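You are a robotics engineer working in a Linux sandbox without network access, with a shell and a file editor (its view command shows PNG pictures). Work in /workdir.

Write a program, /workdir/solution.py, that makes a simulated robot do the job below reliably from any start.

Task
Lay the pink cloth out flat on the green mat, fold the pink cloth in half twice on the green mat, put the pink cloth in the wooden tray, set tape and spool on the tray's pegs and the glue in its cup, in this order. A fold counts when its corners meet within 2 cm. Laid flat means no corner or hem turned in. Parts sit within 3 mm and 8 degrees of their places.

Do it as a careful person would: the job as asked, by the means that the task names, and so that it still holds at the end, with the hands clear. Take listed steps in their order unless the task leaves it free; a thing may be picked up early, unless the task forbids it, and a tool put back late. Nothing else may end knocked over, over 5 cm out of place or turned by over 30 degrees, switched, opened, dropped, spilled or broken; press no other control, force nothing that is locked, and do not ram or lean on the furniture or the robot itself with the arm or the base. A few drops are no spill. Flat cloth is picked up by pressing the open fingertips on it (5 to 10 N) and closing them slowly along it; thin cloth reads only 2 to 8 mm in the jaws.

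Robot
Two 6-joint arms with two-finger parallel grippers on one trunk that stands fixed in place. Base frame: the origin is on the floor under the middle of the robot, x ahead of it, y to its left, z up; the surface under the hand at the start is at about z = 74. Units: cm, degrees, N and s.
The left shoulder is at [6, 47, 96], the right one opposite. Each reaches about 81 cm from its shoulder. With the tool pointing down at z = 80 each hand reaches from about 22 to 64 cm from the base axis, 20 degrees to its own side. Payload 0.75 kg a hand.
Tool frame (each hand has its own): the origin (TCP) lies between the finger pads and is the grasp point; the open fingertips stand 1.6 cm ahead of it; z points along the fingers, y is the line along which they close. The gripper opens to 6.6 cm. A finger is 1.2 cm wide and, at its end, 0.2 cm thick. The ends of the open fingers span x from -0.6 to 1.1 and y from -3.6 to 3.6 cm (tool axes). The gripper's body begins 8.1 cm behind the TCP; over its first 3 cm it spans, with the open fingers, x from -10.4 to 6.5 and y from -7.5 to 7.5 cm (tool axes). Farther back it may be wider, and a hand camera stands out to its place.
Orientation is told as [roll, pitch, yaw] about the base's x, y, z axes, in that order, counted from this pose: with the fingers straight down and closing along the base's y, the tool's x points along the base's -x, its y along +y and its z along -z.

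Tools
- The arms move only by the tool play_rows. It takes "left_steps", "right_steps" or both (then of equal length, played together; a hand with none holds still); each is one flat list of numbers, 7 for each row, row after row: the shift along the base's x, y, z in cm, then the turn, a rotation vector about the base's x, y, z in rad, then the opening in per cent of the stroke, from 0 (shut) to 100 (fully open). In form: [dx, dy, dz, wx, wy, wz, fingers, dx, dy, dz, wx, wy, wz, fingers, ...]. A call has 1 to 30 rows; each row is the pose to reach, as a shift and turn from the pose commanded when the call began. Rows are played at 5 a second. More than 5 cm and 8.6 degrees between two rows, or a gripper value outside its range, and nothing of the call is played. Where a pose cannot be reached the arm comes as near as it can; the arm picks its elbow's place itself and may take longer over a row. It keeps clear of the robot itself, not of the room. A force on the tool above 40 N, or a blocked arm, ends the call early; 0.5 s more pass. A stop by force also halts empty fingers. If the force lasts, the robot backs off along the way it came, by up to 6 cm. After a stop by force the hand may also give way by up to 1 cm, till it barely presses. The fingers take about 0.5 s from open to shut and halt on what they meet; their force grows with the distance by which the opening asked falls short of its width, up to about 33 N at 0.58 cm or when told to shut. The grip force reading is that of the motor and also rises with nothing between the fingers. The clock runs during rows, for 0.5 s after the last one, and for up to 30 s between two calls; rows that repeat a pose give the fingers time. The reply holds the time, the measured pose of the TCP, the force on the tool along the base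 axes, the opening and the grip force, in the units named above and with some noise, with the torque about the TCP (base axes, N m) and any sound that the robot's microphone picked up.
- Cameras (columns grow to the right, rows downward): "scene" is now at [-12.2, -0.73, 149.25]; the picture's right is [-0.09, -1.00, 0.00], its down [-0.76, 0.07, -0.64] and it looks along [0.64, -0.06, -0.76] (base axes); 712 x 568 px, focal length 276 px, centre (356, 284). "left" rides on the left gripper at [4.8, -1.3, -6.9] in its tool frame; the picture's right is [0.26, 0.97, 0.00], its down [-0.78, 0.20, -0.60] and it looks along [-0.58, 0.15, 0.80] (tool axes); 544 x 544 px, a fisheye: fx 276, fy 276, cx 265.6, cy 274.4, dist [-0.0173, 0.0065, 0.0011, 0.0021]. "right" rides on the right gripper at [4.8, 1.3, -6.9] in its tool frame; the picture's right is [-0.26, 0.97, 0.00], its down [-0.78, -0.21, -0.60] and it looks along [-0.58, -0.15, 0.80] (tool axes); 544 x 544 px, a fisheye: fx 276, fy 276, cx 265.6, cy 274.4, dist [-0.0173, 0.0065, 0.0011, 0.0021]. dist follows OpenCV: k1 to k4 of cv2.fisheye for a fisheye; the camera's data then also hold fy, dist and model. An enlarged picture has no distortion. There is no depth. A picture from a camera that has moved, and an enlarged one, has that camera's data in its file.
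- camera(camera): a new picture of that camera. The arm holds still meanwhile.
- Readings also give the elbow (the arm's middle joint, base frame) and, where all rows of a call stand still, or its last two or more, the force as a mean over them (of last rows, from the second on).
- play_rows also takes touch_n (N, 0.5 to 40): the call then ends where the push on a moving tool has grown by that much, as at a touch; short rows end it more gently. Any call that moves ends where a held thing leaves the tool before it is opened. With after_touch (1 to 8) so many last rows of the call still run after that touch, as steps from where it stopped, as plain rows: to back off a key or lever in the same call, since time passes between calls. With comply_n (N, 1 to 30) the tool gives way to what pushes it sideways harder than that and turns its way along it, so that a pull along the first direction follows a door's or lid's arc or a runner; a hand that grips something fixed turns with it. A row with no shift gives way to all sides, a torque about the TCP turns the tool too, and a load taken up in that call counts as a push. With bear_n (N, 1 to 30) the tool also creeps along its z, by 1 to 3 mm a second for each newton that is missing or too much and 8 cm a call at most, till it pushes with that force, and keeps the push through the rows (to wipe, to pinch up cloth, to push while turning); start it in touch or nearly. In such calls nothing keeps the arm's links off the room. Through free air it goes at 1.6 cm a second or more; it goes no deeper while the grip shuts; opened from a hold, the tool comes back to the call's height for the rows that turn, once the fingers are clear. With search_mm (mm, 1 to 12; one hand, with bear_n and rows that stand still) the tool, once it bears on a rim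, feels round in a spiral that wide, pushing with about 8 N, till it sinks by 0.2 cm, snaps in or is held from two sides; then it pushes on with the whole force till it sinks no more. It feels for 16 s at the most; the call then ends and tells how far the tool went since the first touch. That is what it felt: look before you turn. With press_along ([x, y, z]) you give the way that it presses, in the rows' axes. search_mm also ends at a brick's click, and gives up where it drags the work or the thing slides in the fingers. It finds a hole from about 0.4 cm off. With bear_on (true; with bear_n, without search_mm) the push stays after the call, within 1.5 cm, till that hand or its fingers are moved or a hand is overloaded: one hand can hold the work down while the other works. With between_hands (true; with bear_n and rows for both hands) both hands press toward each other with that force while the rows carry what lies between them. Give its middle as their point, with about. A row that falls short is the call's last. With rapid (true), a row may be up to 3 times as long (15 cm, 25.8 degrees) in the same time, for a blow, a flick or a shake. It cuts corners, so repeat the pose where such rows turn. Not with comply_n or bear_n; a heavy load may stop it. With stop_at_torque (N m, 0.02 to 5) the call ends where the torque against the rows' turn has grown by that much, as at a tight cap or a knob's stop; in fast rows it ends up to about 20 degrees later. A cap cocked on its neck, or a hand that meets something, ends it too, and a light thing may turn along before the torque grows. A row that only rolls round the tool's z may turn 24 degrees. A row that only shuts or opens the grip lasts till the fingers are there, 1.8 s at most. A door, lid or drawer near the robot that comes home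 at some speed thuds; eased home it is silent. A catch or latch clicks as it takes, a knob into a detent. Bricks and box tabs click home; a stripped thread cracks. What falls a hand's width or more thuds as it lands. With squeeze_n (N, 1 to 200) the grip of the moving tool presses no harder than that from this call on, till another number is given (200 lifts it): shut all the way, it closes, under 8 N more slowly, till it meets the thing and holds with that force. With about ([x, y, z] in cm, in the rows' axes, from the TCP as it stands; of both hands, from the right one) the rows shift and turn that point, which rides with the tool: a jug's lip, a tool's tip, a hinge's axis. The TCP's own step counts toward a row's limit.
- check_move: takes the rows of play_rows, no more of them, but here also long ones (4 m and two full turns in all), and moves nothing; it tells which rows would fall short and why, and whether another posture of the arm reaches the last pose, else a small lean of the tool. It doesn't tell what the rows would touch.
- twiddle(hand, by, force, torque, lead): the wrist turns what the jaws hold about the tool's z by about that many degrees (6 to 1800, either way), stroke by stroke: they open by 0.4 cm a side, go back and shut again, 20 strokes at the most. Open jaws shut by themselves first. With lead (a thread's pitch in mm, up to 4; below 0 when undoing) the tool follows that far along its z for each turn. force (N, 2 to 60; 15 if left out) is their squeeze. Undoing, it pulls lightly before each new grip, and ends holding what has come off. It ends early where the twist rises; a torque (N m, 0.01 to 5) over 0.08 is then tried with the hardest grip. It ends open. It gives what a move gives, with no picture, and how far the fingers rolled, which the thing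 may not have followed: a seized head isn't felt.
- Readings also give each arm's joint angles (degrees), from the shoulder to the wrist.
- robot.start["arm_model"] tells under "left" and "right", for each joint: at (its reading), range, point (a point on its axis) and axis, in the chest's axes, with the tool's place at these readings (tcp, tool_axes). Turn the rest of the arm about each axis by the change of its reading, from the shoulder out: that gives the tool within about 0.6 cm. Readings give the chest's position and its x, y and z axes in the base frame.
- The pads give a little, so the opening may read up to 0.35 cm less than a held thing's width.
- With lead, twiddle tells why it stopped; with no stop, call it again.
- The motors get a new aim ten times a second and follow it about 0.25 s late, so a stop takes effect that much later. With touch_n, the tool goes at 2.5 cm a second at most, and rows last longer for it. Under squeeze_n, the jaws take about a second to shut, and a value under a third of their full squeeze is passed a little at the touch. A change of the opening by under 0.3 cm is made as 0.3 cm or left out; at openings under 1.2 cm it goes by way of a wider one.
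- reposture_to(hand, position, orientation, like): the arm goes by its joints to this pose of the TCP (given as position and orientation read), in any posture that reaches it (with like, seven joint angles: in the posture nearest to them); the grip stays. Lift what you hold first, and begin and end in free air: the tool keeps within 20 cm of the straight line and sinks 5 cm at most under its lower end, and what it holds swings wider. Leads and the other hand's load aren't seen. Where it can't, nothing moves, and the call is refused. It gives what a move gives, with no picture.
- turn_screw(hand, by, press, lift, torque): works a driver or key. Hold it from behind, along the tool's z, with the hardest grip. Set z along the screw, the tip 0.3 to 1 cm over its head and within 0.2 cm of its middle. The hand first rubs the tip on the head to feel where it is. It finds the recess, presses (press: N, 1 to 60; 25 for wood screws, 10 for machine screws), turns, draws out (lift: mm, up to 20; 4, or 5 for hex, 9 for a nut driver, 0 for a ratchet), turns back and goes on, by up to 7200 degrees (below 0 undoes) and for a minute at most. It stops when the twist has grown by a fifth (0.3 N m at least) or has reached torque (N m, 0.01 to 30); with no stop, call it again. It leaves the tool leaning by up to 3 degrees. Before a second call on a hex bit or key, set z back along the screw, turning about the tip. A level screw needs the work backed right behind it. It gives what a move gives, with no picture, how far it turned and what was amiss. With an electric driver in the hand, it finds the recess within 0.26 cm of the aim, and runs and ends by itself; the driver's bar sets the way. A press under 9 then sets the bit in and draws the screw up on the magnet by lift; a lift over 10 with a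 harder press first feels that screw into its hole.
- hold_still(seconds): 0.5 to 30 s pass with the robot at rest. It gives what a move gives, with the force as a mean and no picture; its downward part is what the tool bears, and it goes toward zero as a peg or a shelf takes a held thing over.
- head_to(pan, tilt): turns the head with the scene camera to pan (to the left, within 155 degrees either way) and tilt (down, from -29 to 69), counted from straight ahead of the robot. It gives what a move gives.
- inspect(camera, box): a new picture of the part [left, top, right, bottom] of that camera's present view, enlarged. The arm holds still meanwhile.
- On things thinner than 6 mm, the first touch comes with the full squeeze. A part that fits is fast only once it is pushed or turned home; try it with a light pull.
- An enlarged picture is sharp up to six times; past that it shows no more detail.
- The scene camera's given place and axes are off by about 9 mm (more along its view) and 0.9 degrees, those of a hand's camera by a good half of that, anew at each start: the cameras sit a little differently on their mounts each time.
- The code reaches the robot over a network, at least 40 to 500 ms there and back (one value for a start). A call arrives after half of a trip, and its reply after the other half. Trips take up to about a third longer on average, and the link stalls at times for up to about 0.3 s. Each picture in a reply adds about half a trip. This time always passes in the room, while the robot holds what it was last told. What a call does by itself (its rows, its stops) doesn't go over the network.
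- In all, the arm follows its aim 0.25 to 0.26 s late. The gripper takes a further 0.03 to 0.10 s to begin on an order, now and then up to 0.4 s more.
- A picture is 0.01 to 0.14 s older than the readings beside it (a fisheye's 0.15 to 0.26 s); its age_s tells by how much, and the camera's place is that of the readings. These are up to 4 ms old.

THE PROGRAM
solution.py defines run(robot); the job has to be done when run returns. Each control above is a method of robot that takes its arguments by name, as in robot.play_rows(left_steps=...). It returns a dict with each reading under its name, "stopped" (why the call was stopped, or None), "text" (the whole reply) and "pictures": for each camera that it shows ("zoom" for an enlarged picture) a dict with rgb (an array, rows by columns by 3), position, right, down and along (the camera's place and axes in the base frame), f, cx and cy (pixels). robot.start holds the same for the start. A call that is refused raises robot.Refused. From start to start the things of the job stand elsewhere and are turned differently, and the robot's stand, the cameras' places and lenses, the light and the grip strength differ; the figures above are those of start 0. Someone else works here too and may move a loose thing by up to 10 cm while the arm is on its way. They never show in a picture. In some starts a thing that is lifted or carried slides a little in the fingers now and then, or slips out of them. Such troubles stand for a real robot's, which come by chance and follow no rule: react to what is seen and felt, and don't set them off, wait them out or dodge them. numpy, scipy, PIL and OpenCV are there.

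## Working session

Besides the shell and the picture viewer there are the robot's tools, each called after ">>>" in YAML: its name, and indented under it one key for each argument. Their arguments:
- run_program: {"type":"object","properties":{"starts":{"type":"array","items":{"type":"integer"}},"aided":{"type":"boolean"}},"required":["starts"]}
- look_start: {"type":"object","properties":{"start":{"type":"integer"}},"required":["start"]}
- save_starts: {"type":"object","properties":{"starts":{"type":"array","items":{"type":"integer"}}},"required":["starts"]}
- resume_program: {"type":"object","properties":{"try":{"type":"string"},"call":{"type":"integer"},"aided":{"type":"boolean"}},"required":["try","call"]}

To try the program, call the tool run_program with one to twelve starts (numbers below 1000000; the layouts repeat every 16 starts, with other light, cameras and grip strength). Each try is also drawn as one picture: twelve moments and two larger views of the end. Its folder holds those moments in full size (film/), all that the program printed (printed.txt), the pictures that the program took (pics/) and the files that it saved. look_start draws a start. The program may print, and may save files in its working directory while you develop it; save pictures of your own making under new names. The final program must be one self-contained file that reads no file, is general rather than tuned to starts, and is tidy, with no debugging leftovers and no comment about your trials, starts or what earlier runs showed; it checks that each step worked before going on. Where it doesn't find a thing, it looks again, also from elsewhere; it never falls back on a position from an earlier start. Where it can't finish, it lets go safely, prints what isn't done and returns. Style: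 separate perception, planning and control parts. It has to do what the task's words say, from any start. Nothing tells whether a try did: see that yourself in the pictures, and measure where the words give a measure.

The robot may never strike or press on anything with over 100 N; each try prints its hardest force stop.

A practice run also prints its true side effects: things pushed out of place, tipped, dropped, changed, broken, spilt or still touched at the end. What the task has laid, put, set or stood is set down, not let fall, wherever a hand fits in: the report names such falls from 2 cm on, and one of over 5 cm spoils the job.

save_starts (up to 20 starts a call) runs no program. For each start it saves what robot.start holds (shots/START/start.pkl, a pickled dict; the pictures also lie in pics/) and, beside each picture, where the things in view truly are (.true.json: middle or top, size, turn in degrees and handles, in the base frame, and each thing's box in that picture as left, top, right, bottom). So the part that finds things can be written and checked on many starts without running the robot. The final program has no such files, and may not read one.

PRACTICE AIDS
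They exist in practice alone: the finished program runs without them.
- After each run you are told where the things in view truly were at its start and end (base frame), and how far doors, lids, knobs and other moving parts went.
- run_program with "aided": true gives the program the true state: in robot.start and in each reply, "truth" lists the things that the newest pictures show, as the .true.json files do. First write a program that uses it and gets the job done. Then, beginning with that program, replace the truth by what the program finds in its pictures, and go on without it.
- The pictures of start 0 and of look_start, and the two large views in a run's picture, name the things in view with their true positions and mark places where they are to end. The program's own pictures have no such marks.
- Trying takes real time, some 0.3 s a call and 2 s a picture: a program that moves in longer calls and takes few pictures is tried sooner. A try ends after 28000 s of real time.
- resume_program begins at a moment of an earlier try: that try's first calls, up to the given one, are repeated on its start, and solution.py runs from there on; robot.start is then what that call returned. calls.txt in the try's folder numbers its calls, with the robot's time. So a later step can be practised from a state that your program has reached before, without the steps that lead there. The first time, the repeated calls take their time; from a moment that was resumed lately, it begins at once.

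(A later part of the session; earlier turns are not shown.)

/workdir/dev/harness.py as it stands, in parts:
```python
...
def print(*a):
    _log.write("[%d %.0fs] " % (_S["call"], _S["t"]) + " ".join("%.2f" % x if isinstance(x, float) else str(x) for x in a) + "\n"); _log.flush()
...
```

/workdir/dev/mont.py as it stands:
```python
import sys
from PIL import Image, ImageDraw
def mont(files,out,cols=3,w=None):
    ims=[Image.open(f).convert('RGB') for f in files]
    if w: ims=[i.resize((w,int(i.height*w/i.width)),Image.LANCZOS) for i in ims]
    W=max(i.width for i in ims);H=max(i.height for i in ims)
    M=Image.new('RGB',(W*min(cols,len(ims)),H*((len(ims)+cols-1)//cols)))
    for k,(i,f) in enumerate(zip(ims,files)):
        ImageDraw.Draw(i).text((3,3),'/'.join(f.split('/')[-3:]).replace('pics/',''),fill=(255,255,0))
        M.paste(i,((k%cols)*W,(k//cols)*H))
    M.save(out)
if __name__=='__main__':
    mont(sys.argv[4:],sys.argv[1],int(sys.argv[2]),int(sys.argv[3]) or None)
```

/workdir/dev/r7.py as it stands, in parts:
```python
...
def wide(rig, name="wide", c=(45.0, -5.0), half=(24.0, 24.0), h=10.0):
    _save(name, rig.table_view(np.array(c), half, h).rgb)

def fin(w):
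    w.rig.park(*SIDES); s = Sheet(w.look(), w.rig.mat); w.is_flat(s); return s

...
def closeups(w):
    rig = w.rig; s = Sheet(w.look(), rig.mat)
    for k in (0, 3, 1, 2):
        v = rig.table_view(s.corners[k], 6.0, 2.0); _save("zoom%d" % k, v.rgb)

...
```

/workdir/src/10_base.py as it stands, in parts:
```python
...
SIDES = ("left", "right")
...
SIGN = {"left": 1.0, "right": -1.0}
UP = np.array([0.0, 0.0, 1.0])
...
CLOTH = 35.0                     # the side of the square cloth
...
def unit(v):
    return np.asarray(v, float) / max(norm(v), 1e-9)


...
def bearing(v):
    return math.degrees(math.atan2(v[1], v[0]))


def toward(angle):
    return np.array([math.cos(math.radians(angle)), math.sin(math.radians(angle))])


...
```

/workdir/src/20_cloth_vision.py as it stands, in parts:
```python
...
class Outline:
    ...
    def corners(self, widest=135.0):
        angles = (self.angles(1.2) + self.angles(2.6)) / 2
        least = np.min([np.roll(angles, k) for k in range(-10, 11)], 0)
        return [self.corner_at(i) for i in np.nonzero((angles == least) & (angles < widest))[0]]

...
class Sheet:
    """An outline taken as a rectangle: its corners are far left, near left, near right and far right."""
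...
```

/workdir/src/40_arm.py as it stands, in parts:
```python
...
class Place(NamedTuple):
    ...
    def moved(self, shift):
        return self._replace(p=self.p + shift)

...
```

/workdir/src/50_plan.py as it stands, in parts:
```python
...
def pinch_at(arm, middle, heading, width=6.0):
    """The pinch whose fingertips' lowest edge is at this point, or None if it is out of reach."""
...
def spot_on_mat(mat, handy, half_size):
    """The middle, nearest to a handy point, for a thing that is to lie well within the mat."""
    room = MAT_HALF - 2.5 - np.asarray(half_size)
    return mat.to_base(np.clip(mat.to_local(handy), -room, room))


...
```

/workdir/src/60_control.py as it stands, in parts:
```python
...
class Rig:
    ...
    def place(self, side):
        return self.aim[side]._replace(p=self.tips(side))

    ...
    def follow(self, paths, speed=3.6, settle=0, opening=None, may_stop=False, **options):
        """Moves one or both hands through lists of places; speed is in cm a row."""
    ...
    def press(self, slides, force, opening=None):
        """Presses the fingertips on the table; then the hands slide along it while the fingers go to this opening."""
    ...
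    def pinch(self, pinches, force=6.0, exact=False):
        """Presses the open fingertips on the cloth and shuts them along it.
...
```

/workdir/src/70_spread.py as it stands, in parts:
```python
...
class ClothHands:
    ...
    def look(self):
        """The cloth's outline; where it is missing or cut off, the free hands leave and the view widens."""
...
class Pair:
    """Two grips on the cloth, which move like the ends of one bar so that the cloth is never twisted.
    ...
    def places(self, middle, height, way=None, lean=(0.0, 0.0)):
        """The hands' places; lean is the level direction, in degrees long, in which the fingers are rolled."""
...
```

```bash
cd /workdir; cat src/90_parts.py src/55_part_plan.py; cat dev/build.sh dev/f1.py dev/harness.py dev/hooks.py dev/r7.py; ls dev
```

```text
# ======================================================================== the job: parts

class Hold(NamedTuple):
    """A held part's foot and axis in the tool's axes, the foot counted from the fingertips."""
    foot: np.ndarray
    axis: np.ndarray


class Setter:
    """Sets the parts on their pegs and in the cup, with the right hand."""
    SIDE = "right"

    def __init__(self, rig):
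        self.rig, self.arm = rig, rig.arms[self.SIDE]
        self.tray = None

    def survey(self):
        """Finds the tray, and where the parts stand."""
        rig = self.rig
        rig.park(self.SIDE)
        centre = rig.mat.to_base([0.0, -38.0])
        view = rig.table_view(centre, (28.0, 30.0), 10.0)
        self.tray = find_tray(view, centre)
        if self.tray is None:
            raise Trouble("the tray is not in view")
        standing = {}
        for part in PARTS:
            foot = find_part(view, part, self.tray.to_base([-14.0, 0.0]), 32.0)
            if foot is not None and self.level_at(foot) != TABLE_Z:
                foot = find_part(view, part, foot, 2.0, self.level_at(foot))
            if foot is not None:
                standing[part] = foot
        return standing

    def level_at(self, xy):
        x, y = self.tray.to_local(xy)
        if TRAY_NEAR - 1.0 < x < TRAY_HALF and abs(y) < TRAY_HALF + 1.0:
            return TRAY_Z
        return MAT_Z if np.abs(self.rig.mat.to_local(xy)).max() < MAT_HALF else TABLE_Z

    def is_seated(self, part, foot):
        return foot is not None and norm(self.tray.to_local(foot) - part.seat) < 0.35

    def run(self):
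        for _ in range(7):
            try:
                standing = self.survey()
                todo = [part for part in PARTS if not self.is_seated(part, standing.get(part))]
                if not todo:
                    return
                if todo[0] not in standing:
                    raise Trouble(f"the {todo[0].name} is not in view")
                foot = standing.pop(todo[0])
                self.set(todo[0], foot, Room(self.arm, self.tray, standing))
            except Trouble as trouble:
                print("setting:", trouble)
                self.let_go()
        raise Trouble("not all parts are in their places")

    def let_go(self):
        rig = self.rig
        rig.fingers([self.SIDE], min(max(rig.width(self.SIDE) + 1.2, 4.5), STROKE))

    def set(self, part, foot, room):
        rig, side = self.rig, self.SIDE
        hold = self.pick(part, foot, room)
        above = self.over_seat(part, hold, part.lip + 0.7)
        rig.go(side, *room.route(part, rig.place(side), above), speed=2.0, settle=2)
        if not any(self.insert(part, hold) for _ in range(3)):
            raise Trouble(f"the {part.name} does not go home")
        rig.fingers([side], grasp_opening(part))
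        rig.go(side, rig.place(side).moved((part.height - part.grip + 2.0) * UP), speed=1.5)

    def pick(self, part, expected, room):
        rig, side = self.rig, self.SIDE
        grasp = room.grasp(part, expected)
        above = grasp.at_height(expected[2] + max(part.height, 3.0) + 1.5)
        if part.height > 5.0:
            above = above.moved(at(-3.0 * toward(above.heading), 0.0))
        rig.go(side, above.at_height(TABLE_Z + 15.0), above, opening=STROKE, settle=2)
        foot = refit_part(rig.hand_view(side), part, expected)
        if foot is None:
            raise Trouble(f"the {part.name} is not where it was")
        grasp = grasp._replace(p=foot + part.grip * UP)
        rig.opening[side] = grasp_opening(part)
        rig.home_in(side, grasp.at_height(foot[2] + part.height + 0.5), 0.2)
        rig.go(side, grasp, speed=1.0, settle=1)
        rig.fingers([side], 0.0, 0.0, squeeze_n=part.squeeze)
        if abs(rig.width(side) - 2 * part.radius + 0.2) > 0.5:
            raise Trouble(f"the {part.name} is not in the hand")
        R = rig.pose(side)[1]
        return Hold((foot - rig.tips(side)) @ R * [1, 0, 1], UP @ R * [1, 0, 1])

    def over_seat(self, part, hold, height):
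        """The place at which the held part stands upright, this high over its seat."""
        tilt = math.degrees(math.atan2(-hold.axis[0], -hold.axis[2]))
        place = Place(at(self.tray.to_base(part.seat), TRAY_Z + height), self.tray.yaw, tilt)
        return place.moved(-self.arm.rotation(place) @ hold.foot)

    def sight(self, part, hold):
        """Sees the tray and the held part in one picture; returns how the part is held."""
        rig = self.rig
        view, tips, R = rig.hand_view(self.SIDE), rig.tips(self.SIDE), rig.pose(self.SIDE)[1]
        self.tray = fit_tray(view, self.tray) or self.tray
        foot, axis, share = fit_part(view, part, tips + R @ hold.foot, turn("z", rig.aim[self.SIDE].heading),
                                     (0.2, 0.05, 0.06, 0.003, 0.02))
        if share < 0.35:
            raise Trouble(f"the {part.name} has shifted in the hand")
        return Hold((foot - tips) @ R, axis @ R)

    def height_over_seat(self, hold):
        return (self.rig.tips(self.SIDE) + self.rig.pose(self.SIDE)[1] @ hold.foot)[2] - TRAY_Z

    def insert(self, part, hold):
        """One try at lowering the part onto its seat; after a miss it is over the seat again."""
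        rig, side = self.rig, self.SIDE
        hold = self.sight(part, hold)
        rig.home_in(side, self.over_seat(part, hold, part.lip + 0.3), 0.08)
        rig.sink(side, 1.2, touch_n=5.0)
        if self.height_over_seat(hold) > part.lip - 0.55:
            rig.fingers([side], 0.0, 0.0, 0.0, bear_n=6.0, search_mm=3, press_along=[0, 0, -1])
        hold = self.sight(part, hold)
        if self.height_over_seat(hold) > part.lip - 0.55:
            rig.go(side, self.over_seat(part, hold, part.lip + 0.7), speed=1.0, settle=2)
            return False
        rig.go(side, self.over_seat(part, hold, 0.0), speed=0.6, settle=1, may_stop=True)
        return True


# ======================================================================== planning: parts

class Room:
    """What stands about the tray, for telling how clear of it a hand and its load stay."""
    DECK = (19.3, 83.6)          # the robot's own deck ends at this x, and is this high

    def __init__(self, arm, tray, standing):
        self.arm, self.tray = arm, tray
        self.posts = [(foot, part.radius, foot[2] + part.height) for part, foot in standing.items()]
        self.posts += [(tray.to_base(part.seat), radius, TRAY_Z + part.lip) for part, radius in zip(PARTS, (1.2, 0.5, 2.3))]
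        self.posts.append((arm.shoulder, 9.0, arm.shoulder[2]))

    def clearance(self, points):
        z = points[:, 2]
        gaps = [np.maximum(np.linalg.norm(points[:, :2] - xy[:2], axis=1) - radius, z - top) for xy, radius, top in self.posts]
        gaps.append(np.maximum(np.abs(self.tray.to_local(points)).max(1) - TRAY_HALF, z - TRAY_RIM_Z))
        gaps.append(np.maximum(points[:, 0] - self.DECK[0], z - self.DECK[1]))
        return float(np.min(gaps))

    def hand_clearance(self, place, opening):
        fingers = [(x * (0.65 + 0.28 * h), side * (opening / 2 + thick * min(0.25 + 0.38 * h, 2.6)), -h)
                   for h in (0.0, 1.2, 2.5, 4.0, 6.0, 8.0) for x in (-1, 0, 1) for side in (-1, 1) for thick in (0, 1)]
        body = [(x, y * half, -9.7) for x, half in ((-10.7, 3.0), (-7.0, 4.0), (-3.0, 7.5), (0.0, 7.5), (3.0, 7.5))
                for y in (-1.0, -0.5, 0.0, 0.5, 1.0)]
        camera = [(x, y, -7.5) for x in (4.0, 6.2) for y in (-3.0, 0.0, 3.0)]
        return self.clearance(place.p + np.array(fingers + body + camera) @ self.arm.rotation(place).T)

    def grasp(self, part, foot):
        """The grasp from above that stays clearest, is little tilted and needs little turning afterwards."""
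        def merit(place):
            clearance = min(self.hand_clearance(place.moved(rise * UP), grasp_opening(part)) for rise in (0.0, 2.0, 4.0))
            return min(clearance, 1.3) - abs(place.tilt) / 60.0 - abs(place.heading - self.tray.yaw) / 200.0

        places = [Place(foot + part.grip * UP, heading, tilt) for heading in range(-105, 106, 15) for tilt in (0, -10, -20)]
        return max(places, key=merit)

    def route(self, part, start, end):
        """Places that take a held part round whatever stands between, staying low for as long as they can."""
        def clearance(path):
            ring = np.array([at(part.radius * toward(a), z - part.grip) for a in range(0, 360, 30) for z in (0.0, part.height)])
            places = [Place(*(np.add(m, u * np.subtract(n, m)) for m, n in zip(a, b)))
                      for a, b in zip([start] + path, path) for u in np.linspace(0.1, 1.0, 10)]
            return min(min(self.clearance(place.p + ring), self.hand_clearance(place, 2 * part.radius)) for place in places)

        way, options = unit((end.p - start.p)[:2]), []
        for level, aside, back in itertools.product((0.0, 1.5, 7.0), (0.0, 4.0, -4.0, 8.0, -8.0), (5.5, 11.0)):
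            via = end._replace(p=at(end.p[:2] - back * way + aside * way[::-1] * [-1, 1], end.p[2] + level))
            for rise in (start.p[2] + 1.3, via.p[2]):
                path = [start.at_height(rise), via._replace(heading=(start.heading + end.heading) / 2), end.moved(level * UP), end]
                options.append((clearance(path[:3]), path))
                if options[-1][0] > 0.3:
                    return path
        return max(options, key=lambda option: option[0])[1]


def grasp_opening(part):
    return min(2 * part.radius + 1.7, STROKE)
#!/bin/bash
cd /workdir; cat src/*.py dev/$1.py dev/harness.py > solution.py; python3 -m py_compile solution.py; python3 -m pyflakes solution.py 2>/dev/null | head
_LIMIT = 600


# ======================================================================== dev harness
import time as _time, pickle as _pickle, traceback as _tb, os as _os, glob as _glob
np.set_printoptions(precision=1, suppress=True, linewidth=250)
_log = open("log.txt", "a")
_T0 = _time.time()
_S = {"t": 0.0, "n": 0, "call": 0, "pic": 0}
_print = print
_START = _os.getcwd().split("start")[-1]
def print(*a):
    _log.write("[%d %.0fs] " % (_S["call"], _S["t"]) + " ".join("%.2f" % x if isinstance(x, float) else str(x) for x in a) + "\n"); _log.flush()
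class _Robot:
    def __init__(s, r): s._r = r; s.start = r.start; s.Refused = r.Refused
    def __getattr__(s, n):
        f = getattr(s._r, n)
        def g(**k):
            r = f(**k); _S["call"] += 1; _S["t"] = r.get("t", _S["t"])
            if r.get("stopped"): print("   STOP", r["stopped"])
            if n == "play_rows":
                x = [l for l in r["text"].split("\n") if not l.startswith(("left", "right", "chest", "head", "t:", "stop"))]
                if x: print("   TEXT", x)
            if r.get("pictures"):
                _S["truth"] = r.get("truth") or []
            return r
        return g
def _truth(name):
    x = [t for t in _S.get("truth", []) if t["name"] == name]
    return x[-1] if x else None
def _save(name, rgb):
    _S["n"] += 1; n = "d%03d_%s.jpg" % (_S["n"], name); cv2.imwrite(n, np.ascontiguousarray(rgb[..., ::-1]), [1, 88]); return n
def _wrap(owner, name, after=None, before=None):
    if not (name in owner if isinstance(owner, dict) else hasattr(owner, name)): return
    f = owner[name] if isinstance(owner, dict) else getattr(owner, name)
    def g(*a, **k):
        if before: before(*a, **k)
        r = f(*a, **k)
        if after: after(r, *a, **k)
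        return r
    if isinstance(owner, dict): owner[name] = g
    else: setattr(owner, name, g)
def _dump(rig, path="state.pkl"):
    _pickle.dump(dict(arms={s: a.__dict__ for s, a in rig.arms.items()}, mat=tuple(rig.mat), scene=rig.scene.__dict__, shift=_S.get("shift", 0), empty=getattr(rig, "empty", None)), open(path, "wb"))
def _restore(robot, run):
    d = _pickle.load(open("/workdir/runs/%s_start%s/state.pkl" % (run, _START), "rb"))
    rig = Rig.__new__(Rig); rig.robot = robot; rig.reply = robot.hold_still(seconds=0.5); rig.arms = {}
    for s in SIDES:
        rig.arms[s] = Arm.__new__(Arm); rig.arms[s].__dict__.update(d["arms"][s])
    rig.mat = Frame(*d["mat"]); rig.scene = View.__new__(View); rig.scene.__dict__.update(d["scene"]); _S["shift"] = d["shift"]
    rig.empty = d.get("empty") or {s: 0.0 for s in SIDES}
    rig.lag = {s: np.zeros(6) for s in SIDES}; rig.opening = {s: rig.width(s) if rig.width(s) > 1.0 else 0.0 for s in SIDES}; rig.aim = {}
    for s in SIDES:
        rig.opening[s] = min(rig.opening[s], STROKE); p, R = rig.pose(s); rig.aim[s] = Place(p, bearing(R[:, 1]) - 90.0)
    _S["rig"] = rig
    return rig
def _draw(o, view, centre, hand):
    top = TopView(view, centre, 14, MAT_Z + .3, .07) if hand else TopView(view, o.middle if o else centre, 30, MAT_Z + .3, .15)
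    im = top.rgb.copy()
    if o:
        cv2.polylines(im, [top.to_pixels(o.points).round().astype(np.int32)], True, (255, 255, 255), 1)
        for c in o.corners():
            cv2.line(im, *[tuple(top.to_pixels(p).round().astype(int).tolist()) for p in (c.xy, c.xy + 1.5 * c.inward)], (0, 0, 255), 1)
    t = _truth("pink cloth")
    if t:
        for i, c in enumerate(t["own_corners"]):
            u = top.to_pixels(np.array(c[:2]) + _S.get("shift", 0)).round().astype(int).tolist(); cv2.circle(im, u, 4, (255, 255, 0), 1); cv2.putText(im, str(i), (u[0] + 5, u[1]), 0, .4, (255, 255, 0))
    name = _save("hand" if hand else "scene", im); _S["ims"] = (_S.get("ims", []) + [(top, im, name)])[-3:]; _S["name"] = name
    if not hand: print("  look", name, o and "cover %.2f" % (o.area / CLOTH ** 2), t and t["own_corners"], t and t["lies_open"])
_wrap(globals(), "find_cloth", lambda o, view, centre, *a, **k: _draw(o, view, centre, view.lens is not None))
_wrap(globals(), "refine_cloth", lambda o, old, view, *a, **k: _draw(o, view, view.on_level(np.array([272., 150.]), MAT_Z), True))
def _pinch_before(rig, pinches, *a, **k):
    for top, im, name in _S.get("ims", [])[-len(pinches) - 1:]:
        for pinch in pinches.values():
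            for c in pinch.contacts(): cv2.circle(im, top.to_pixels(c).round().astype(int).tolist(), 3, (0, 255, 255), -1)
        cv2.imwrite(name, np.ascontiguousarray(im[..., ::-1]))
def _pinch_after(r, rig, pinches, *a, **k):
    for side, pinch in pinches.items():
        p, R = rig.pose(side)
        print("  pinch", side, pinch.middle, "head %.0f tilt %.0f" % pinch.place[1:3], "swing", pinch.swing, "err", rig.tips(side) - pinch.place.p, "roll %.1f" % math.degrees(R[2, 1]), "w", rig.width(side), "F", rig.reply[side + "_wrist_force"])
_wrap(Rig, "pinch", _pinch_after, _pinch_before)
def _cal_after(r, rig):
    t = _truth("green mat"); _S["rig"] = rig
    if t: _S["shift"] = rig.mat.origin - t["top"][:2]
    print("calibrated", rig.mat, _S.get("shift"), [len(a.sightings) for a in rig.arms.values()], getattr(rig, "empty", None)); _dump(rig)
_wrap(Rig, "calibrate", _cal_after)
if _os.path.exists("/workdir/dev/hooks.py"): exec(open("/workdir/dev/hooks.py").read())
_run = run
def run(robot):
    try: _run(_Robot(robot))
    except Exception: print(_tb.format_exc()); _print("EXC", _tb.format_exc()[-200:])
    if "rig" in _S: _dump(_S["rig"])
    print("real time %.0f" % (_time.time() - _T0))
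np.set_printoptions(precision=2, suppress=True, linewidth=250)
Pinch.contacts = lambda s: [s.middle + k * toward(s.place.heading + 90.0) * s.width / 2 for k in (1, -1)]
def _tc():
    t = _truth("pink cloth"); return t and np.array(t["own_corners"])
_wrap(Spreader, "take", lambda r, w, o, corners, style: print("  take", [(s, c.xy, round(c.angle)) for s, c in corners.items()], "style", style.width, style.both_on_cloth, "->", r, [w.rig.width(s) for s in SIDES]))
def _fingers_after(r, rig, sides, *o, **k):
    if "bear_n" in k and "search_mm" not in k: print("   pull", sides, "span %.1f" % norm(rig.tips("left") - rig.tips("right")), [rig.reply[s + "_wrist_force"] for s in SIDES], [rig.width(s) for s in SIDES])
_wrap(Rig, "fingers", _fingers_after)
def _stage(w, *a, _n=""):
    p = Pair(w.rig); print(_n.upper(), "span %.1f way %.0f" % (p.span, p.way), [w.rig.width(s) for s in SIDES])
for _n in ("open_from_corner", "lay_from_side", "lay_from_hem", "lay_flat"): _wrap(Spreader, _n, None, lambda w, *a, _n=_n: _stage(w, _n=_n))
for _n in ("fold_once", "fold_again", "lay"): _wrap(Folder, _n, None, lambda w, *a, _n=_n: _stage(w, _n="F_" + _n))
for _n in ("scoop", "draw_into", "fetch"): _wrap(Stower, _n, None, lambda w, *a, _n=_n: _stage(w, _n="S_" + _n))
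def _shape(s): return "cover %.3f sides %s diag %s dents %s cham %s ext %.1f" % (s.cover, s.sides, s.diagonals, s.dents, s.chamfers, s.extent)
def _flat_after(r, w, s):
    c = _tc(); x = ""
    if c is not None:
        i = [int(np.argmin(np.linalg.norm(c[:, :2] + _S.get("shift", 0) - p, axis=1))) for p in s.corners]; c = c[i]
        x = "TRUE open %s sides %s z %s" % (_truth("pink cloth")["lies_open"], np.linalg.norm(c - np.roll(c, -1, 0), axis=1).round(1), (c[:, 2] - 74.3).round(1))
    if s.cover > 0.6: print("  flat?", r, "flaw %.2f" % s.flaw_as_open(), _shape(s), x)
_wrap(Spreader, "is_flat", _flat_after)
def _fold_after(r, s, folds):
    c = _tc(); x = ""
    if c is not None:
        d = np.linalg.norm(c[:, None] - c, axis=2); x = "TRUE gap %.1f" % (np.sort(d, 1)[:, 1].max() if folds == 1 else d.max()) + " rel " + str((c - at(s.corners[1] - _S.get("shift", 0), 74.3)).round(1).tolist())
    print("  folded?", folds, "flaw %.2f" % r, _shape(s), x)
_wrap(Sheet, "flaw_as_folded", _fold_after)
_wrap(Rig, "press", lambda r, rig, slides, force, opening=None: opening is None and print("    pressed", [(s, rig.tips(s), rig.reply[s + "_wrist_force"]) for s in slides]))
def _time_limit(*a, **k):
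    if _S["t"] > globals().get("_LIMIT", 1e9): raise SystemError("time")
for _n in ("open_from_corner", "lay_from_hem"): _wrap(Spreader, _n, None, _time_limit)
_PN = {'tape': 'narrow green tape roll', 'spool': 'copper wire spool', 'glue': 'small white glue bottle'}
def _show_part(view, part, foot, axis, text):
    t = _truth(_PN[part.name]); im = view.rgb.copy(); lean = Rotation.align_vectors([axis], [UP])[0].as_matrix()
    for u in view.pixels(foot + rings_seen(part, part.rims, (view.p - foot) @ lean, 24)[0] @ lean.T): cv2.circle(im, u.round().astype(int).tolist(), 1, (255, 0, 255), -1)
    if _S.get("tray"):
        for u in view.pixels(np.array([at(_S["tray"].to_base(p), TRAY_Z) for p in [(TRAY_NEAR, y) for y in range(-12, 13)] + [(x, y) for x in range(-21, -12) for y in (-12.5, 12.5)]])): cv2.circle(im, u.round().astype(int).tolist(), 1, (0, 255, 255), -1)
    print("   fit", part.name, _save(part.name, im), text, "axis", np.degrees(axis[:2]), "local", _S.get("tray") and _S["tray"].to_local(foot) - part.seat, "z %.2f" % foot[2], "truth", t and (t["centre"], t["tilt"]))
_wrap(globals(), "fit_part", lambda r, view, part, foot, axes, spread: view.lens is not None and spread is not UPRIGHT and _show_part(view, part, r[0], r[1], "moved %s share %.2f" % (r[0] - foot, r[2])))
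_wrap(globals(), "refit_part", lambda r, view, part, e: _show_part(view, part, e if r is None else r, UP, "refit %s" % (None if r is None else r - e)))
def _tray_after(r, view, tray):
    if r: _S["tray"] = r
    if view.lens is not None: print("   tray", r and (r.origin - tray.origin, round(r.yaw - tray.yaw, 2)))
_wrap(globals(), "fit_tray", _tray_after)
_wrap(Setter, "survey", lambda r, w: print("SURVEY", [(p.name, w.tray.to_local(f) - p.seat, _truth(_PN[p.name]) and (_truth(_PN[p.name])["centre"], _truth(_PN[p.name])["tilt"])) for p, f in r.items()]))
_wrap(Room, "grasp", lambda r, room, part, foot: print("  grasp", part.name, r, "clear %.2f" % room.hand_clearance(r, grasp_opening(part))))
_wrap(Setter, "pick", lambda r, w, *a: print("  picked", w.rig.width("right"), r))
_wrap(Setter, "insert", lambda r, w, *a: print("  inserted", r))
_wrap(Rig, "sink", lambda r, rig, side, *a, **k: print("     sink", r, rig.tips(side) - rig.aim[side].p, rig.reply[side + "_wrist_force"], rig.width(side)))

def hv(rig, side, name="hv"):
    v = rig.hand_view(side); _save(name, v.rgb); return v

def wide(rig, name="wide", c=(45.0, -5.0), half=(24.0, 24.0), h=10.0):
    _save(name, rig.table_view(np.array(c), half, h).rgb)

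def fin(w):
    w.rig.park(*SIDES); s = Sheet(w.look(), w.rig.mat); w.is_flat(s); return s

def touch(rig, side, xy, heading, width, tilt=None):
    arm = rig.arms[side]
    place = arm.allowed(Place(at(xy, MAT_Z + 0.8), heading))
    place = place._replace(tilt=arm.level_tilt(at(xy, MAT_Z + 3), place.heading) or 0.0)
    now = rig.place(side)
    rig.go(side, now.at_height(max(now.p[2], MAT_Z + 6)), place.moved(5 * UP), place, opening=width, settle=1)

def hold(rig, side, xy, force=5.0):
    touch(rig, side, xy, -SIGN[side] * 0.0, 3.0)
    rig.fingers([side], *[3.0] * 10, bear_n=force, press_along=[0, 0, -1], bear_on=True)

def wipe(rig, side, xy, inward, force=3.0, depth=7.0, width=0.0):
    h = bearing(inward) + 90.0
    h = min((h, h - 180.0, h + 180.0), key=abs)
    touch(rig, side, xy + depth * inward, h, width)
    n = 12; shares = np.r_[np.zeros(10), np.linspace(0, 1, n + 1)[1:], 1, 1]
    rig.play({side: np.c_[np.outer(shares, -(depth + 1.0) * inward), np.zeros((len(shares), 4)), np.full(len(shares), width)]}, bear_n=force, press_along=[0, 0, -1])
    print("  wiped", side, rig.tips(side) - at(xy, MAT_Z), rig.reply[side + "_wrist_force"])
    rig.go(side, rig.place(side).moved(5 * UP))

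def iron(w, force=3.0, depth=7.0, width=0.0):
    rig = w.rig; s = Sheet(w.look(), rig.mat); c = s.corners.mean(0)
    for side, ks in (("right", (2, 3)), ("left", (0, 1))):
        hold(rig, OTHER[side], c + [0, -SIGN[side] * 6.0], force + 2)
        for k in ks: wipe(rig, side, s.corners[k], unit(c - s.corners[k]), force, depth, width)
        rig.park(*SIDES)

def closeups(w):
    rig = w.rig; s = Sheet(w.look(), rig.mat)
    for k in (0, 3, 1, 2):
        v = rig.table_view(s.corners[k], 6.0, 2.0); _save("zoom%d" % k, v.rgb)

def run(robot):
    q = open("/workdir/dev/queue").read().strip().split("\n"); open("/workdir/dev/queue", "w").write("\n".join(q[1:]))
    rig = _restore(robot, "049"); w = Spreader(rig); print(q[0]); eval(q[0])

def blade(arm, point, way, roll, width, front, z=0.0, tilt=0.0):
    """lower fingertip's outer edge at point"""
    place = Place(at(point, MAT_Z + z), bearing(way) - 90.0 * front, tilt, roll * front)
    R = arm.rotation(place)
    return place.moved(R[:, 1] * np.sign(R[2, 1]) * (width / 2 + 0.2) + 0.6 * abs(R[2, 0]) * UP)

def sc(w, x, rolls, runs, force=2.0, width=6.6, speed=0.6, gap=1.3, tilt=0.0, s="left"):
    rig = w.rig; o = w.look(); pt = o.farthest(lambda p: SIGN[s] * p[:, 1] - 5 * np.abs(p[:, 0] - x)).xy; way = np.array([0.0, -SIGN[s]])
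    def B(d, roll, z=0.0): return blade(rig.arms[s], pt + d * way, way, roll, width, -SIGN[s], z, tilt)
    rig.go(s, B(-gap, rolls[0], 5.0), B(-gap, rolls[0], 0.4), opening=width, settle=1)
    rig.play({s: [[0, 0, 0, 0, 0, 0, width]] * 12}, bear_n=force, press_along=[0, 0, -1])
    z = rig.tips(s) - B(-gap, rolls[0]).p; print("SC", x, rolls, runs, force, tilt, "touch", z, rig.reply[s + "_wrist_force"])
    for k, (d, r) in enumerate(zip(runs, rolls)):
        z0 = (rig.tips(s) - rig.aim[s].p)[2] + rig.aim[s].p[2] - B(0, abs(rig.aim[s].roll)).p[2]
        rig.go(s, B(d, r, z0), speed=speed, bear_n=force, press_along=[0, 0, -1], may_stop=True)
        print("    at", d, rig.tips(s) - B(d, r).p, rig.reply[s + "_wrist_force"])
    hv(rig, s, s[0] + "hv")
    rig.go(s, B(-2.5, rolls[-1], 0.5), B(-6, rolls[-1], 6.0), speed=1.5, may_stop=True)

def tc(rig, text, save=True):
    v = rig.table_view(np.array([44.0, -5.0]), (20.0, 24.0), 18.0)
    if save: _save("wide", v.rgb)
    c = np.array(_truth("pink cloth")["own_corners"]) + at(_S["shift"], -74.3); o = _S["order"]; c = c[o]
    print("  TC", text, "far-near L", c[0] - c[1], "R", c[3] - c[2], "nearL", c[1], "nearR", c[2], "tips", [(rig.tips(s) - [0, 0, 74.3]).round(1) for s in SIDES])

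def f1(w, inset=1.6, width=6.0, force=6.0, drag=6.0, roll=28.0, stretch=0.0, pics=True, way=1.0):
    rig = w.rig; sh = Sheet(w.look(), rig.mat)
    c = np.array(_truth("pink cloth")["own_corners"])[:, :2] + _S["shift"]; _S["order"] = [int(np.argmin(np.linalg.norm(c - p, axis=1))) for p in sh.corners]
    pins = {s: pinch_at(rig.arms[s], sh.edge_middle(k) + inset * sh.inwards[k], bearing(sh.inwards[k]), width) for s, k in (("left", 0), ("right", 2))}
    rig.follow({s: [p.place.moved(8 * UP)] for s, p in pins.items()}, opening=width)
    tc(rig, "flat", False); rig.pinch(pins, force); tc(rig, "pinched", False)
    if pics: [hv(rig, s) for s in SIDES]
    pair = Pair(rig); pair.span += stretch; H = 14.5; back = -way * toward(rig.mat.yaw); end = np.array([41.0, pair.middle[1]]) - back * 7.2; lean = roll * back
    pair.follow(pair.places(pair.middle, 8.0, pair.way), speed=2.5, settle=1); tc(rig, "8 up", False)
    pair.follow(pair.places(pair.middle, H + 3.8, pair.way), speed=2.5, settle=3); tc(rig, "hang", pics)
    if pics: [hv(rig, s) for s in SIDES]
    pair.follow(pair.places(end + (H + drag) * back, H + 2.5), speed=2.5, settle=3); tc(rig, "start", False)
    pair.follow(pair.places(end + (drag + 8) * back, 10.4, None, lean / 2), speed=2.0, settle=1); tc(rig, "half", pics)
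    pair.follow(pair.places(end + (drag + 1.5) * back, 3.8, None, lean), speed=2.0, settle=1); tc(rig, "low", False)
    pair.follow(pair.places(end, 1.1, None, lean), speed=2.0, settle=1); tc(rig, "end", pics)
    rig.fingers(SIDES, 2.5)
    pair.follow(*[{s: rig.place(s).moved(at(-2.5 * back, rise)) for s in SIDES} for rise in (2.5, 8.0)], speed=1.5)
    rig.park(*SIDES); tc(rig, "free"); Sheet(w.look(), rig.mat).flaw_as_folded(1)
a1.py
a2.py
a3.py
a4.py
a5.py
a6.py
b1.py
brief.py
build.sh
cam.py
e1.py
e2.py
e3.py
e4.py
f1.py
grid.py
h1.py
harness.py
hooks.py
lib0.py
load.py
m1.py
mock.py
mont.py
p1.py
p2.py
queue
r1.py
r2.py
r3.py
r4.py
r5.py
r6.py
r7.py
t1.py
t2.py
t3.py
t4.py
t5.py
t6.py
t7.py
```

```bash
cd /workdir; rm -f /tmp/m.png; python3 dev/mont.py /tmp/m.png 4 400 runs/049_start4/d02[89]* runs/049_start4/d030* runs/049_start4/d05[34]* runs/049_start9/d01[78]* runs/049_start9/d03[56]* runs/049_start7/d03[67]* runs/049_start11/d074*; grep -n -A12 "F_FOLD_AGAIN" runs/049_start{4,9,7,5}/log.txt | cut -c1-330 | grep -v pressed | head -70
```

```text
runs/049_start4/log.txt:65:[142 337s] F_FOLD_AGAIN span 86.1 way 90 [2.48, 2.48]
runs/049_start4/log.txt-70-[153 371s]   pinch right [48.49 -5.47] head 2 tilt 10 swing 0.00 err [-0.31  0.16  0.12] roll -0.2 w 0.22 F [1.8, 2.7, 9.0]
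runs/049_start4/log.txt-71-[156 374s]   look d029_scene.jpg cover 0.48 [[33.6, 11.0, 74.3], [36.1, 11.5, 75.6], [37.7, -22.3, 74.3], [38.1, -22.8, 74.3]] 0.46
runs/049_start4/log.txt-72-[160 384s] F_LAY span 15.3 way -178 [0.97, 0.18]
runs/049_start4/log.txt-73-[166 397s]   look d030_scene.jpg cover 0.30 [[30.7, 0.6, 74.3], [40.5, 3.1, 76.7], [36.6, -16.5, 74.3], [35.0, -15.4, 74.3]] 0.29
runs/049_start4/log.txt-74-[166 397s]   folded? 2 flaw 4.78 cover 0.305 sides [22.28 16.9  19.64 20.44] diag [27.56 28.39] dents [0.83 1.09 1.31 0.22] cham [1.95 0.85 2.41 2.4 ] ext 13.6 TRUE gap 20.1 rel [[0.9, 0.6, 0.0], [10.7, 3.1, 2.4], [6.8, -16.5, 0.0], [5.2, -15.4, 0.0]]
runs/049_start4/log.txt-75-[166 397s] starting over with the cloth: fold 2 does not lie true
runs/049_start4/log.txt-76-[170 400s]   look d031_scene.jpg cover 0.30 [[30.7, 0.6, 74.3], [40.5, 3.1, 76.7], [36.6, -16.5, 74.3], [35.0, -15.4, 74.3]] 0.29
runs/049_start4/log.txt-77-[172 406s]   take [('right', array([ 52.3, -14. ]), 108)] style 6.00 True -> False [5.98, 6.59]
--
runs/049_start4/log.txt:125:[269 656s] F_FOLD_AGAIN span 85.8 way 90 [2.52, 2.52]
runs/049_start4/log.txt-130-[280 690s]   pinch right [47.9  -4.93] head -2 tilt 10 swing 0.00 err [-0.1   0.54  0.16] roll -0.2 w 0.36 F [-6.1, -8.0, 8.6]
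runs/049_start4/log.txt-131-[283 693s]   look d053_scene.jpg cover 0.47 [[36.9, 12.1, 74.3], [38.3, 8.7, 75.5], [39.8, -21.2, 74.3], [36.9, -21.0, 74.3]] 0.44
runs/049_start4/log.txt-132-[290 706s] F_LAY span 14.6 way 180 [0.4, 0.29]
runs/049_start4/log.txt-133-[296 719s]   look d054_scene.jpg cover 0.21 [[34.3, -0.3, 74.3], [37.0, -1.3, 74.6], [40.1, -10.2, 74.3], [37.5, -12.6, 75.2]] 0.20
runs/049_start4/log.txt-134-[296 719s]   folded? 2 flaw 2.40 cover 0.215 sides [19.25 15.43 18.81 13.17] diag [21.14 26.15] dents [0.19 0.59 0.6  0.5 ] cham [1.08 0.97 0.57 0.61] ext 13.1 TRUE gap 12.7 rel [[0.4, -2.2, 0.0], [3.1, -3.2, 0.3], [6.2, -12.1, 0.0], [3.6, -14.5, 0.9]]
runs/049_start4/log.txt-135-[296 719s] starting over with the cloth: fold 2 does not lie true
runs/049_start4/log.txt-136-[300 722s]   look d055_scene.jpg cover 0.21 [[34.3, -0.3, 74.3], [37.0, -1.3, 74.6], [40.1, -10.2, 74.3], [37.5, -12.6, 75.2]] 0.20
runs/049_start4/log.txt-137-[304 734s]   pinch right [ 44.25 -13.55] head 124 tilt 0 swing 0 err [-0.23 -0.11  0.28] roll -0.8 w 0.79 F [2.0, -0.1, 8.0]
--
runs/049_start9/log.txt:35:[84 203s] F_FOLD_AGAIN span 85.9 way 90 [2.54, 2.54]
runs/049_start9/log.txt-40-[95 233s]   pinch right [47.95 -5.71] head 0 tilt 6 swing 0.00 err [0.08 0.28 0.27] roll 0.7 w 0.22 F [-0.6, -1.1, 6.8]
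runs/049_start9/log.txt-41-[98 236s]   look d017_scene.jpg cover 0.45 [[35.3, 10.6, 74.3], [37.0, -19.8, 75.2], [36.2, -21.8, 76.1], [35.4, 9.8, 75.2]] 0.44
runs/049_start9/log.txt-42-[103 248s] F_LAY span 14.4 way 179 [0.78, 0.22]
runs/049_start9/log.txt-43-[109 266s]   look d018_scene.jpg cover 0.33 [[54.1, 3.5, 74.3], [51.3, -6.9, 74.2], [34.1, 0.4, 74.3], [34.1, 0.3, 75.1]] 0.33
runs/049_start9/log.txt-44-[109 266s]   folded? 2 flaw 7.91 cover 0.334 sides [25.41 14.66 18.64 24.33] diag [33.76 23.49] dents [1.43 0.18 0.12 1.83] cham [3.87 0.21 0.49 0.57] ext 14.8 TRUE gap 20.3 rel [[20.8, 5.1, 0.0], [18.0, -5.3, -0.1], [0.8, 2.0, 0.0], [0.8, 1.9, 0.8]]
runs/049_start9/log.txt-45-[109 266s] starting over with the cloth: fold 2 does not lie true
runs/049_start9/log.txt-46-[113 270s]   look d019_scene.jpg cover 0.33 [[54.1, 3.5, 74.3], [51.3, -6.9, 74.2], [34.1, 0.4, 74.3], [34.1, 0.3, 75.1]] 0.33
runs/049_start9/log.txt-47-[117 286s]   pinch right [ 32.89 -13.56] head 34 tilt 0 swing 0 err [-0.22 -0.05  0.3 ] roll 0.7 w 0.28 F [-2.4, -1.2, 7.5]
--
runs/049_start9/log.txt:76:[174 445s] F_FOLD_AGAIN span 86.2 way 90 [2.51, 2.51]
runs/049_start9/log.txt-81-[185 480s]   pinch right [48.33 -5.52] head 1 tilt 8 swing 0.00 err [-0.78  0.08  0.32] roll -0.4 w 0.28 F [0.4, 0.6, 9.3]
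runs/049_start9/log.txt-82-[188 483s]   look d035_scene.jpg cover 0.48 [[34.5, 12.6, 74.3], [34.5, -20.1, 74.6], [34.2, -21.0, 74.8], [42.3, 8.3, 74.3]] 0.46
runs/049_start9/log.txt-83-[193 495s] F_LAY span 14.6 way 175 [0.28, 0.25]
runs/049_start9/log.txt-84-[199 512s]   look d036_scene.jpg cover 0.28 [[34.5, 3.9, 74.3], [36.8, -2.8, 74.2], [38.1, 3.6, 74.3], [40.1, 3.9, 74.3]] 0.28
runs/049_start9/log.txt-85-[199 512s]   folded? 2 flaw 3.35 cover 0.275 sides [20.85 17.34 18.43 17.44] diag [25.96 26.45] dents [0.74 0.16 0.12 0.24] cham [0.85 1.16 0.03 0.48] ext 13.5 TRUE gap 7.5 rel [[-0.3, -0.9, 0.0], [2.0, -7.6, -0.1], [3.3, -1.2, 0.0], [5.3, -0.9, 0.0]]
runs/049_start9/log.txt-86-[199 512s] starting over with the cloth: fold 2 does not lie true
runs/049_start9/log.txt-87-[203 516s]   look d037_scene.jpg cover 0.27 [[34.5, 3.9, 74.3], [36.8, -2.8, 74.2], [38.1, 3.6, 74.3], [40.1, 3.9, 74.3]] 0.28
runs/049_start9/log.txt-88-[208 533s]   pinch right [48.32 -3.92] head -170 tilt -12 swing -20 err [0.35 0.55 0.48] roll -1.4 w 0.81 F [-6.8, -8.3, 8.9]
--
runs/049_start7/log.txt:83:[184 482s] F_FOLD_AGAIN span 85.8 way 90 [2.52, 2.5]
runs/049_start7/log.txt-88-[195 514s]   pinch right [47.9  -5.12] head 1 tilt 0 swing 0.00 err [0.16 0.82 0.21] roll 0.9 w 0.42 F [-2.5, -2.8, 5.9]
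runs/049_start7/log.txt-89-[198 516s]   look d036_scene.jpg cover 0.44 [[35.1, -23.4, 74.4], [37.3, 8.9, 74.4], [37.3, 9.9, 74.3], [36.7, -21.1, 74.4]] 0.43
runs/049_start7/log.txt-90-[204 535s] F_LAY span 14.9 way -179 [0.31, 0.39]
runs/049_start7/log.txt-91-[210 552s]   look d037_scene.jpg cover 0.26 [[35.7, 0.6, 74.3], [37.3, -0.1, 75.3], [38.6, 1.9, 75.5], [39.7, 0.0, 74.8]] 0.27
runs/049_start7/log.txt-92-[210 552s]   folded? 2 flaw 2.46 cover 0.262 sides [19.96 18.   16.54 17.72] diag [25.38 25.58] dents [0.88 0.29 0.09 0.07] cham [0.52 2.14 0.59 0.38] ext 17.4 TRUE gap 4.1 rel [[-0.9, -1.7, 0.0], [0.7, -2.4, 1.0], [2.0, -0.4, 1.2], [3.1, -2.3, 0.5]]
runs/049_start7/log.txt-93-[210 552s] starting over with the cloth: fold 2 does not lie true
runs/049_start7/log.txt-94-[214 556s]   look d038_scene.jpg cover 0.26 [[35.7, 0.6, 74.3], [37.3, -0.1, 75.3], [38.6, 1.9, 75.5], [39.7, 0.0, 74.8]] 0.27
runs/049_start7/log.txt-95-[220 576s]   pinch right [48.83 -4.93] head -176 tilt -4 swing -20 err [-0.34  0.35  0.28] roll -0.8 w 0.21 F [-1.9, -0.2, 8.8]
--
runs/049_start5/log.txt:82:[188 503s] F_FOLD_AGAIN span 86.0 way 90 [2.53, 2.5]
runs/049_start5/log.txt-87-[199 539s]   pinch right [48.39 -6.21] head 2 tilt 4 swing 0.00 err [-0.08  0.58  0.2 ] roll 0.9 w 0.32 F [-7.5, -7.8, 8.2]
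runs/049_start5/log.txt-88-[202 542s]   look d036_scene.jpg cover 0.45 [[36.8, -23.0, 74.3], [38.2, 5.6, 74.3], [35.5, 9.2, 74.4], [37.3, -23.3, 75.3]] 0.43
runs/049_start5/log.txt-89-[207 555s] F_LAY span 14.8 way -179 [0.32, 0.32]
runs/049_start5/log.txt-90-[213 576s]   look d037_scene.jpg cover 0.24 [[36.9, 1.2, 74.3], [39.3, -0.9, 74.4], [37.4, 2.6, 75.0], [36.6, -2.0, 74.3]] 0.25
runs/049_start5/log.txt-91-[213 576s]   folded? 2 flaw 0.40 cover 0.241 sides [17.21 17.16 16.95 17.1 ] diag [24.23 24.15] dents [0.11 0.1  0.13 0.18] cham [-0.11  0.63  0.56  0.01] ext 14.2 TRUE gap 4.7 rel [[-0.3, -1.4, 0.0], [2.1, -3.5, 0.1], [0.2, -0.0, 0.7], [-0.6, -4.6, 0.0]]
runs/049_start5/log.txt-92-[214 576s] S_SCOOP span 85.9 way 90 [2.53, 2.5]
runs/049_start5/log.txt-94-[221 593s] S_DRAW_INTO span 54.5 way 98 [2.53, 0.29]
```

View /tmp/m.png

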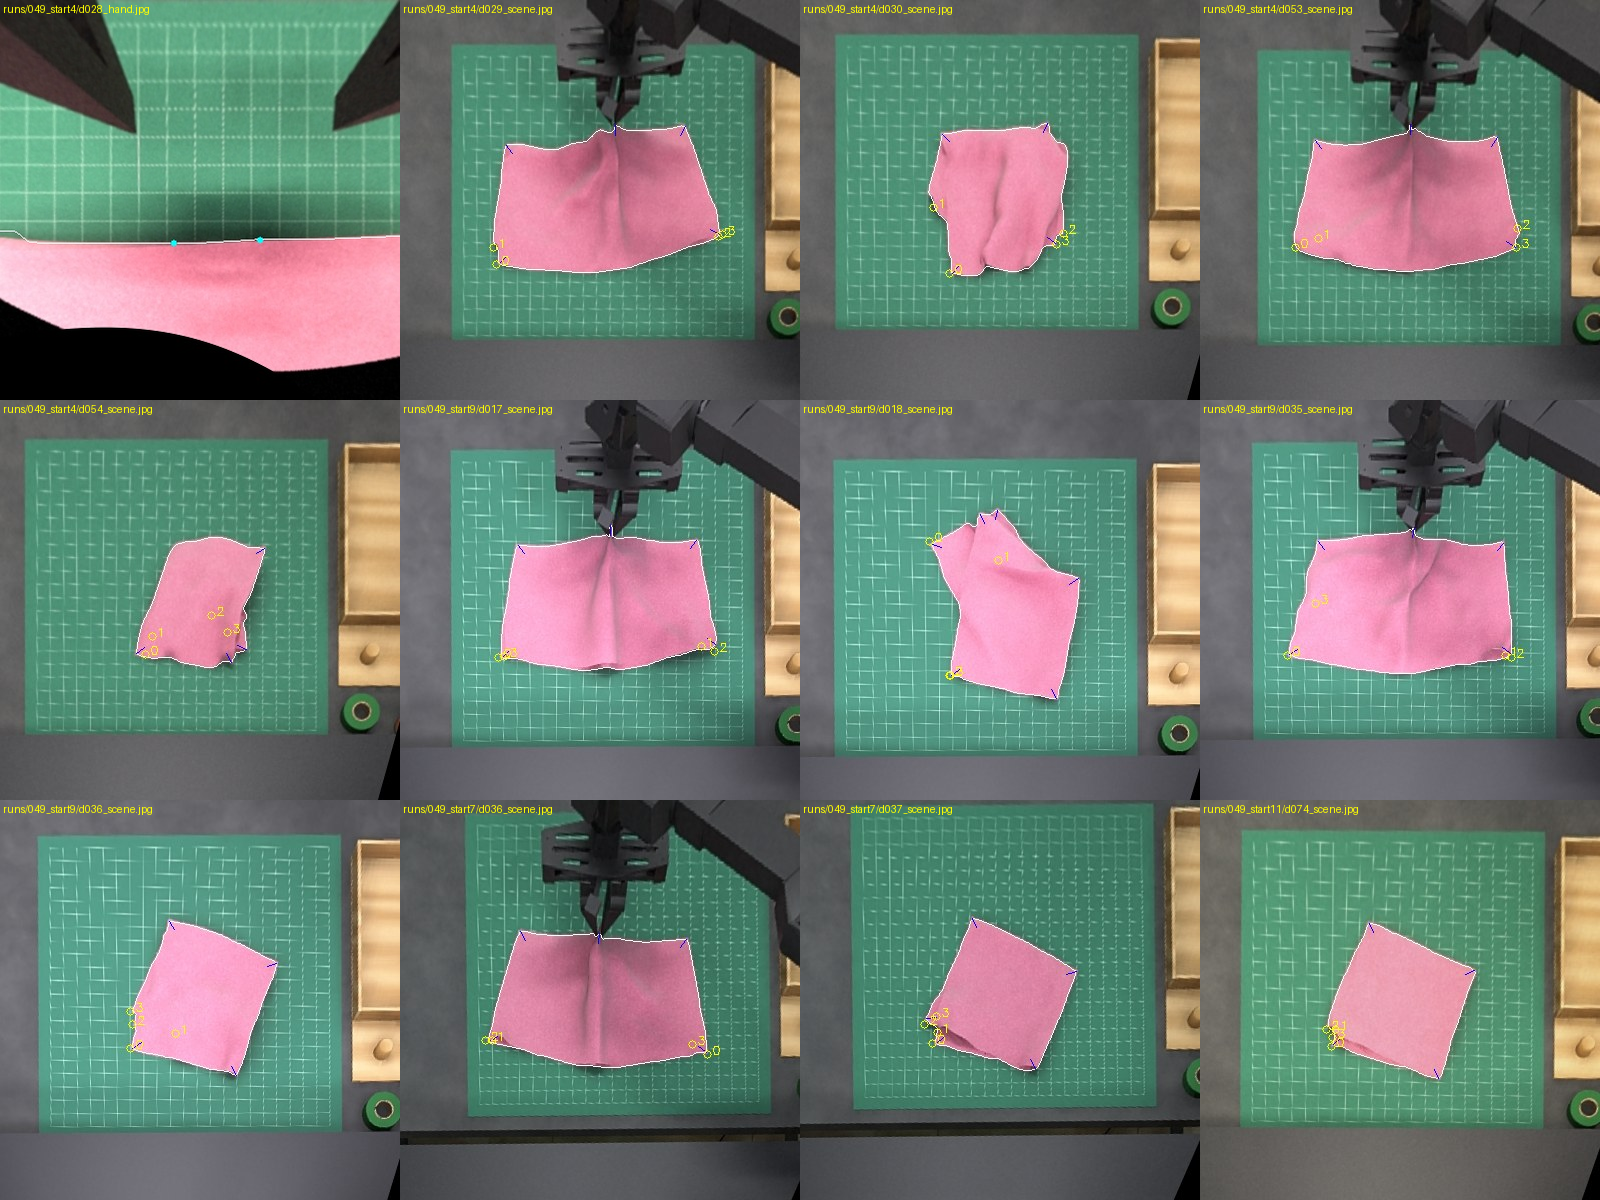

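```bash
cd /workdir; cp dev/r7.py dev/r8.py; cat >> dev/r8.py <<'EOF'

def relay(w, d=6.0, s=2.2, width=5.0, k=1, force=3.0, extra=1.0, pics=True, stretch=1.0, lean=0.0, f=None):
    rig = w.rig; sh = Sheet(w.look(), rig.mat)
    n = sh.inwards[k]; cs = dict(zip(SIDES, (sh.corners[1], sh.corners[2]) if k == 1 else (sh.corners[0], sh.corners[3])))
    t = unit(cs["right"] - cs["left"])
    pins = {x: pinch_at(rig.arms[x], cs[x] + d * n + SIGN[x] * s * t, bearing(SIGN[x] * t), width) for x in SIDES}
    print("pins", pins)
    rig.follow({x: [p.place.moved(8 * UP)] for x, p in pins.items()}, opening=width)
    rig.pinch(pins)
    pair = Pair(rig); pair.span += stretch; H = CLOTH - d - width / 2; f = d - width / 2 if f is None else f
    trail = toward(rig.mat.yaw) * (1 if k == 1 else -1); middle = spot_on_mat(rig.mat, (45.5, -2.0), CLOTH / 2)
    apex = middle - trail * (CLOTH / 2 - d)
    end = apex + trail * (width / 2 + extra)           # where the shut tips rest with no slack
    pair.follow(pair.places(pair.middle, 8.0, pair.way), pair.places(middle, H + 3.5), pair.places(end + (H + 5.0) * trail, H + 2.5), settle=3)
    if pics: wide(rig, "hang", (50, -2), (26, 26), 30)
    pair.follow(pair.places(end + 6.0 * trail, f + 3.0), pair.places(end, f + 0.8, None, -lean * trail), speed=2.5)
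    if pics: wide(rig, "low", (42, -2), (20, 24), 8)
    pair.follow(pair.places(end + f * trail, 0.9), speed=1.2, settle=1)
    if pics: wide(rig, "down", (42, -2), (20, 24), 8)
    rig.press({x: -trail * (f + width / 2 + extra) + SIGN[x] * toward(pair.square) * 0.0 for x in SIDES}, force, width)
    if pics: wide(rig, "opened", (42, -2), (20, 24), 8)
    rig.follow({x: [rig.place(x).moved(5 * UP)] for x in SIDES}, speed=1.5)
    fin(w)
EOF
cat > dev/queue <<'EOF'
(fin(w), relay(w), relay(w, d=8.0, pics=False), relay(w, d=5.0, width=4.0, pics=False), closeups(w))
EOF
dev/build.sh r8; grep "flat?" runs/049_start7/log.txt | head -3 | cut -c1-300
```

```text
[50 119s]   flat? False flaw 2.22 cover 0.954 sides [32.12 34.95 35.15 35.04] diag [46.76 50.21] dents [0.47 0.22 0.24 0.66] cham [0.75 0.32 0.24 1.02] ext 33.4 TRUE open 0.94 sides [27.5 35.2 33.4 33.5] z [-0.1 -0.2  0.   0.6]
[63 151s]   flat? True flaw 0.65 cover 0.983 sides [34.34 34.81 35.03 34.73] diag [48.45 49.76] dents [0.19 0.2  0.16 0.44] cham [0.17 0.2  0.9  0.54] ext 21.1 TRUE open 0.98 sides [35.3 34.4 34.1 35.1] z [0.  0.2 0.  0.3]
[137 360s]   flat? False flaw 3.20 cover 0.844 sides [34.41 31.73 32.05 30.84] diag [44.16 47.03] dents [0.39 0.31 0.19 0.2 ] cham [-0.27  1.92  0.65  0.64] ext 20.5 TRUE open 0.85 sides [33.5 28.2 33.  28.3] z [0.  0.1 1.3 0. ]
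```

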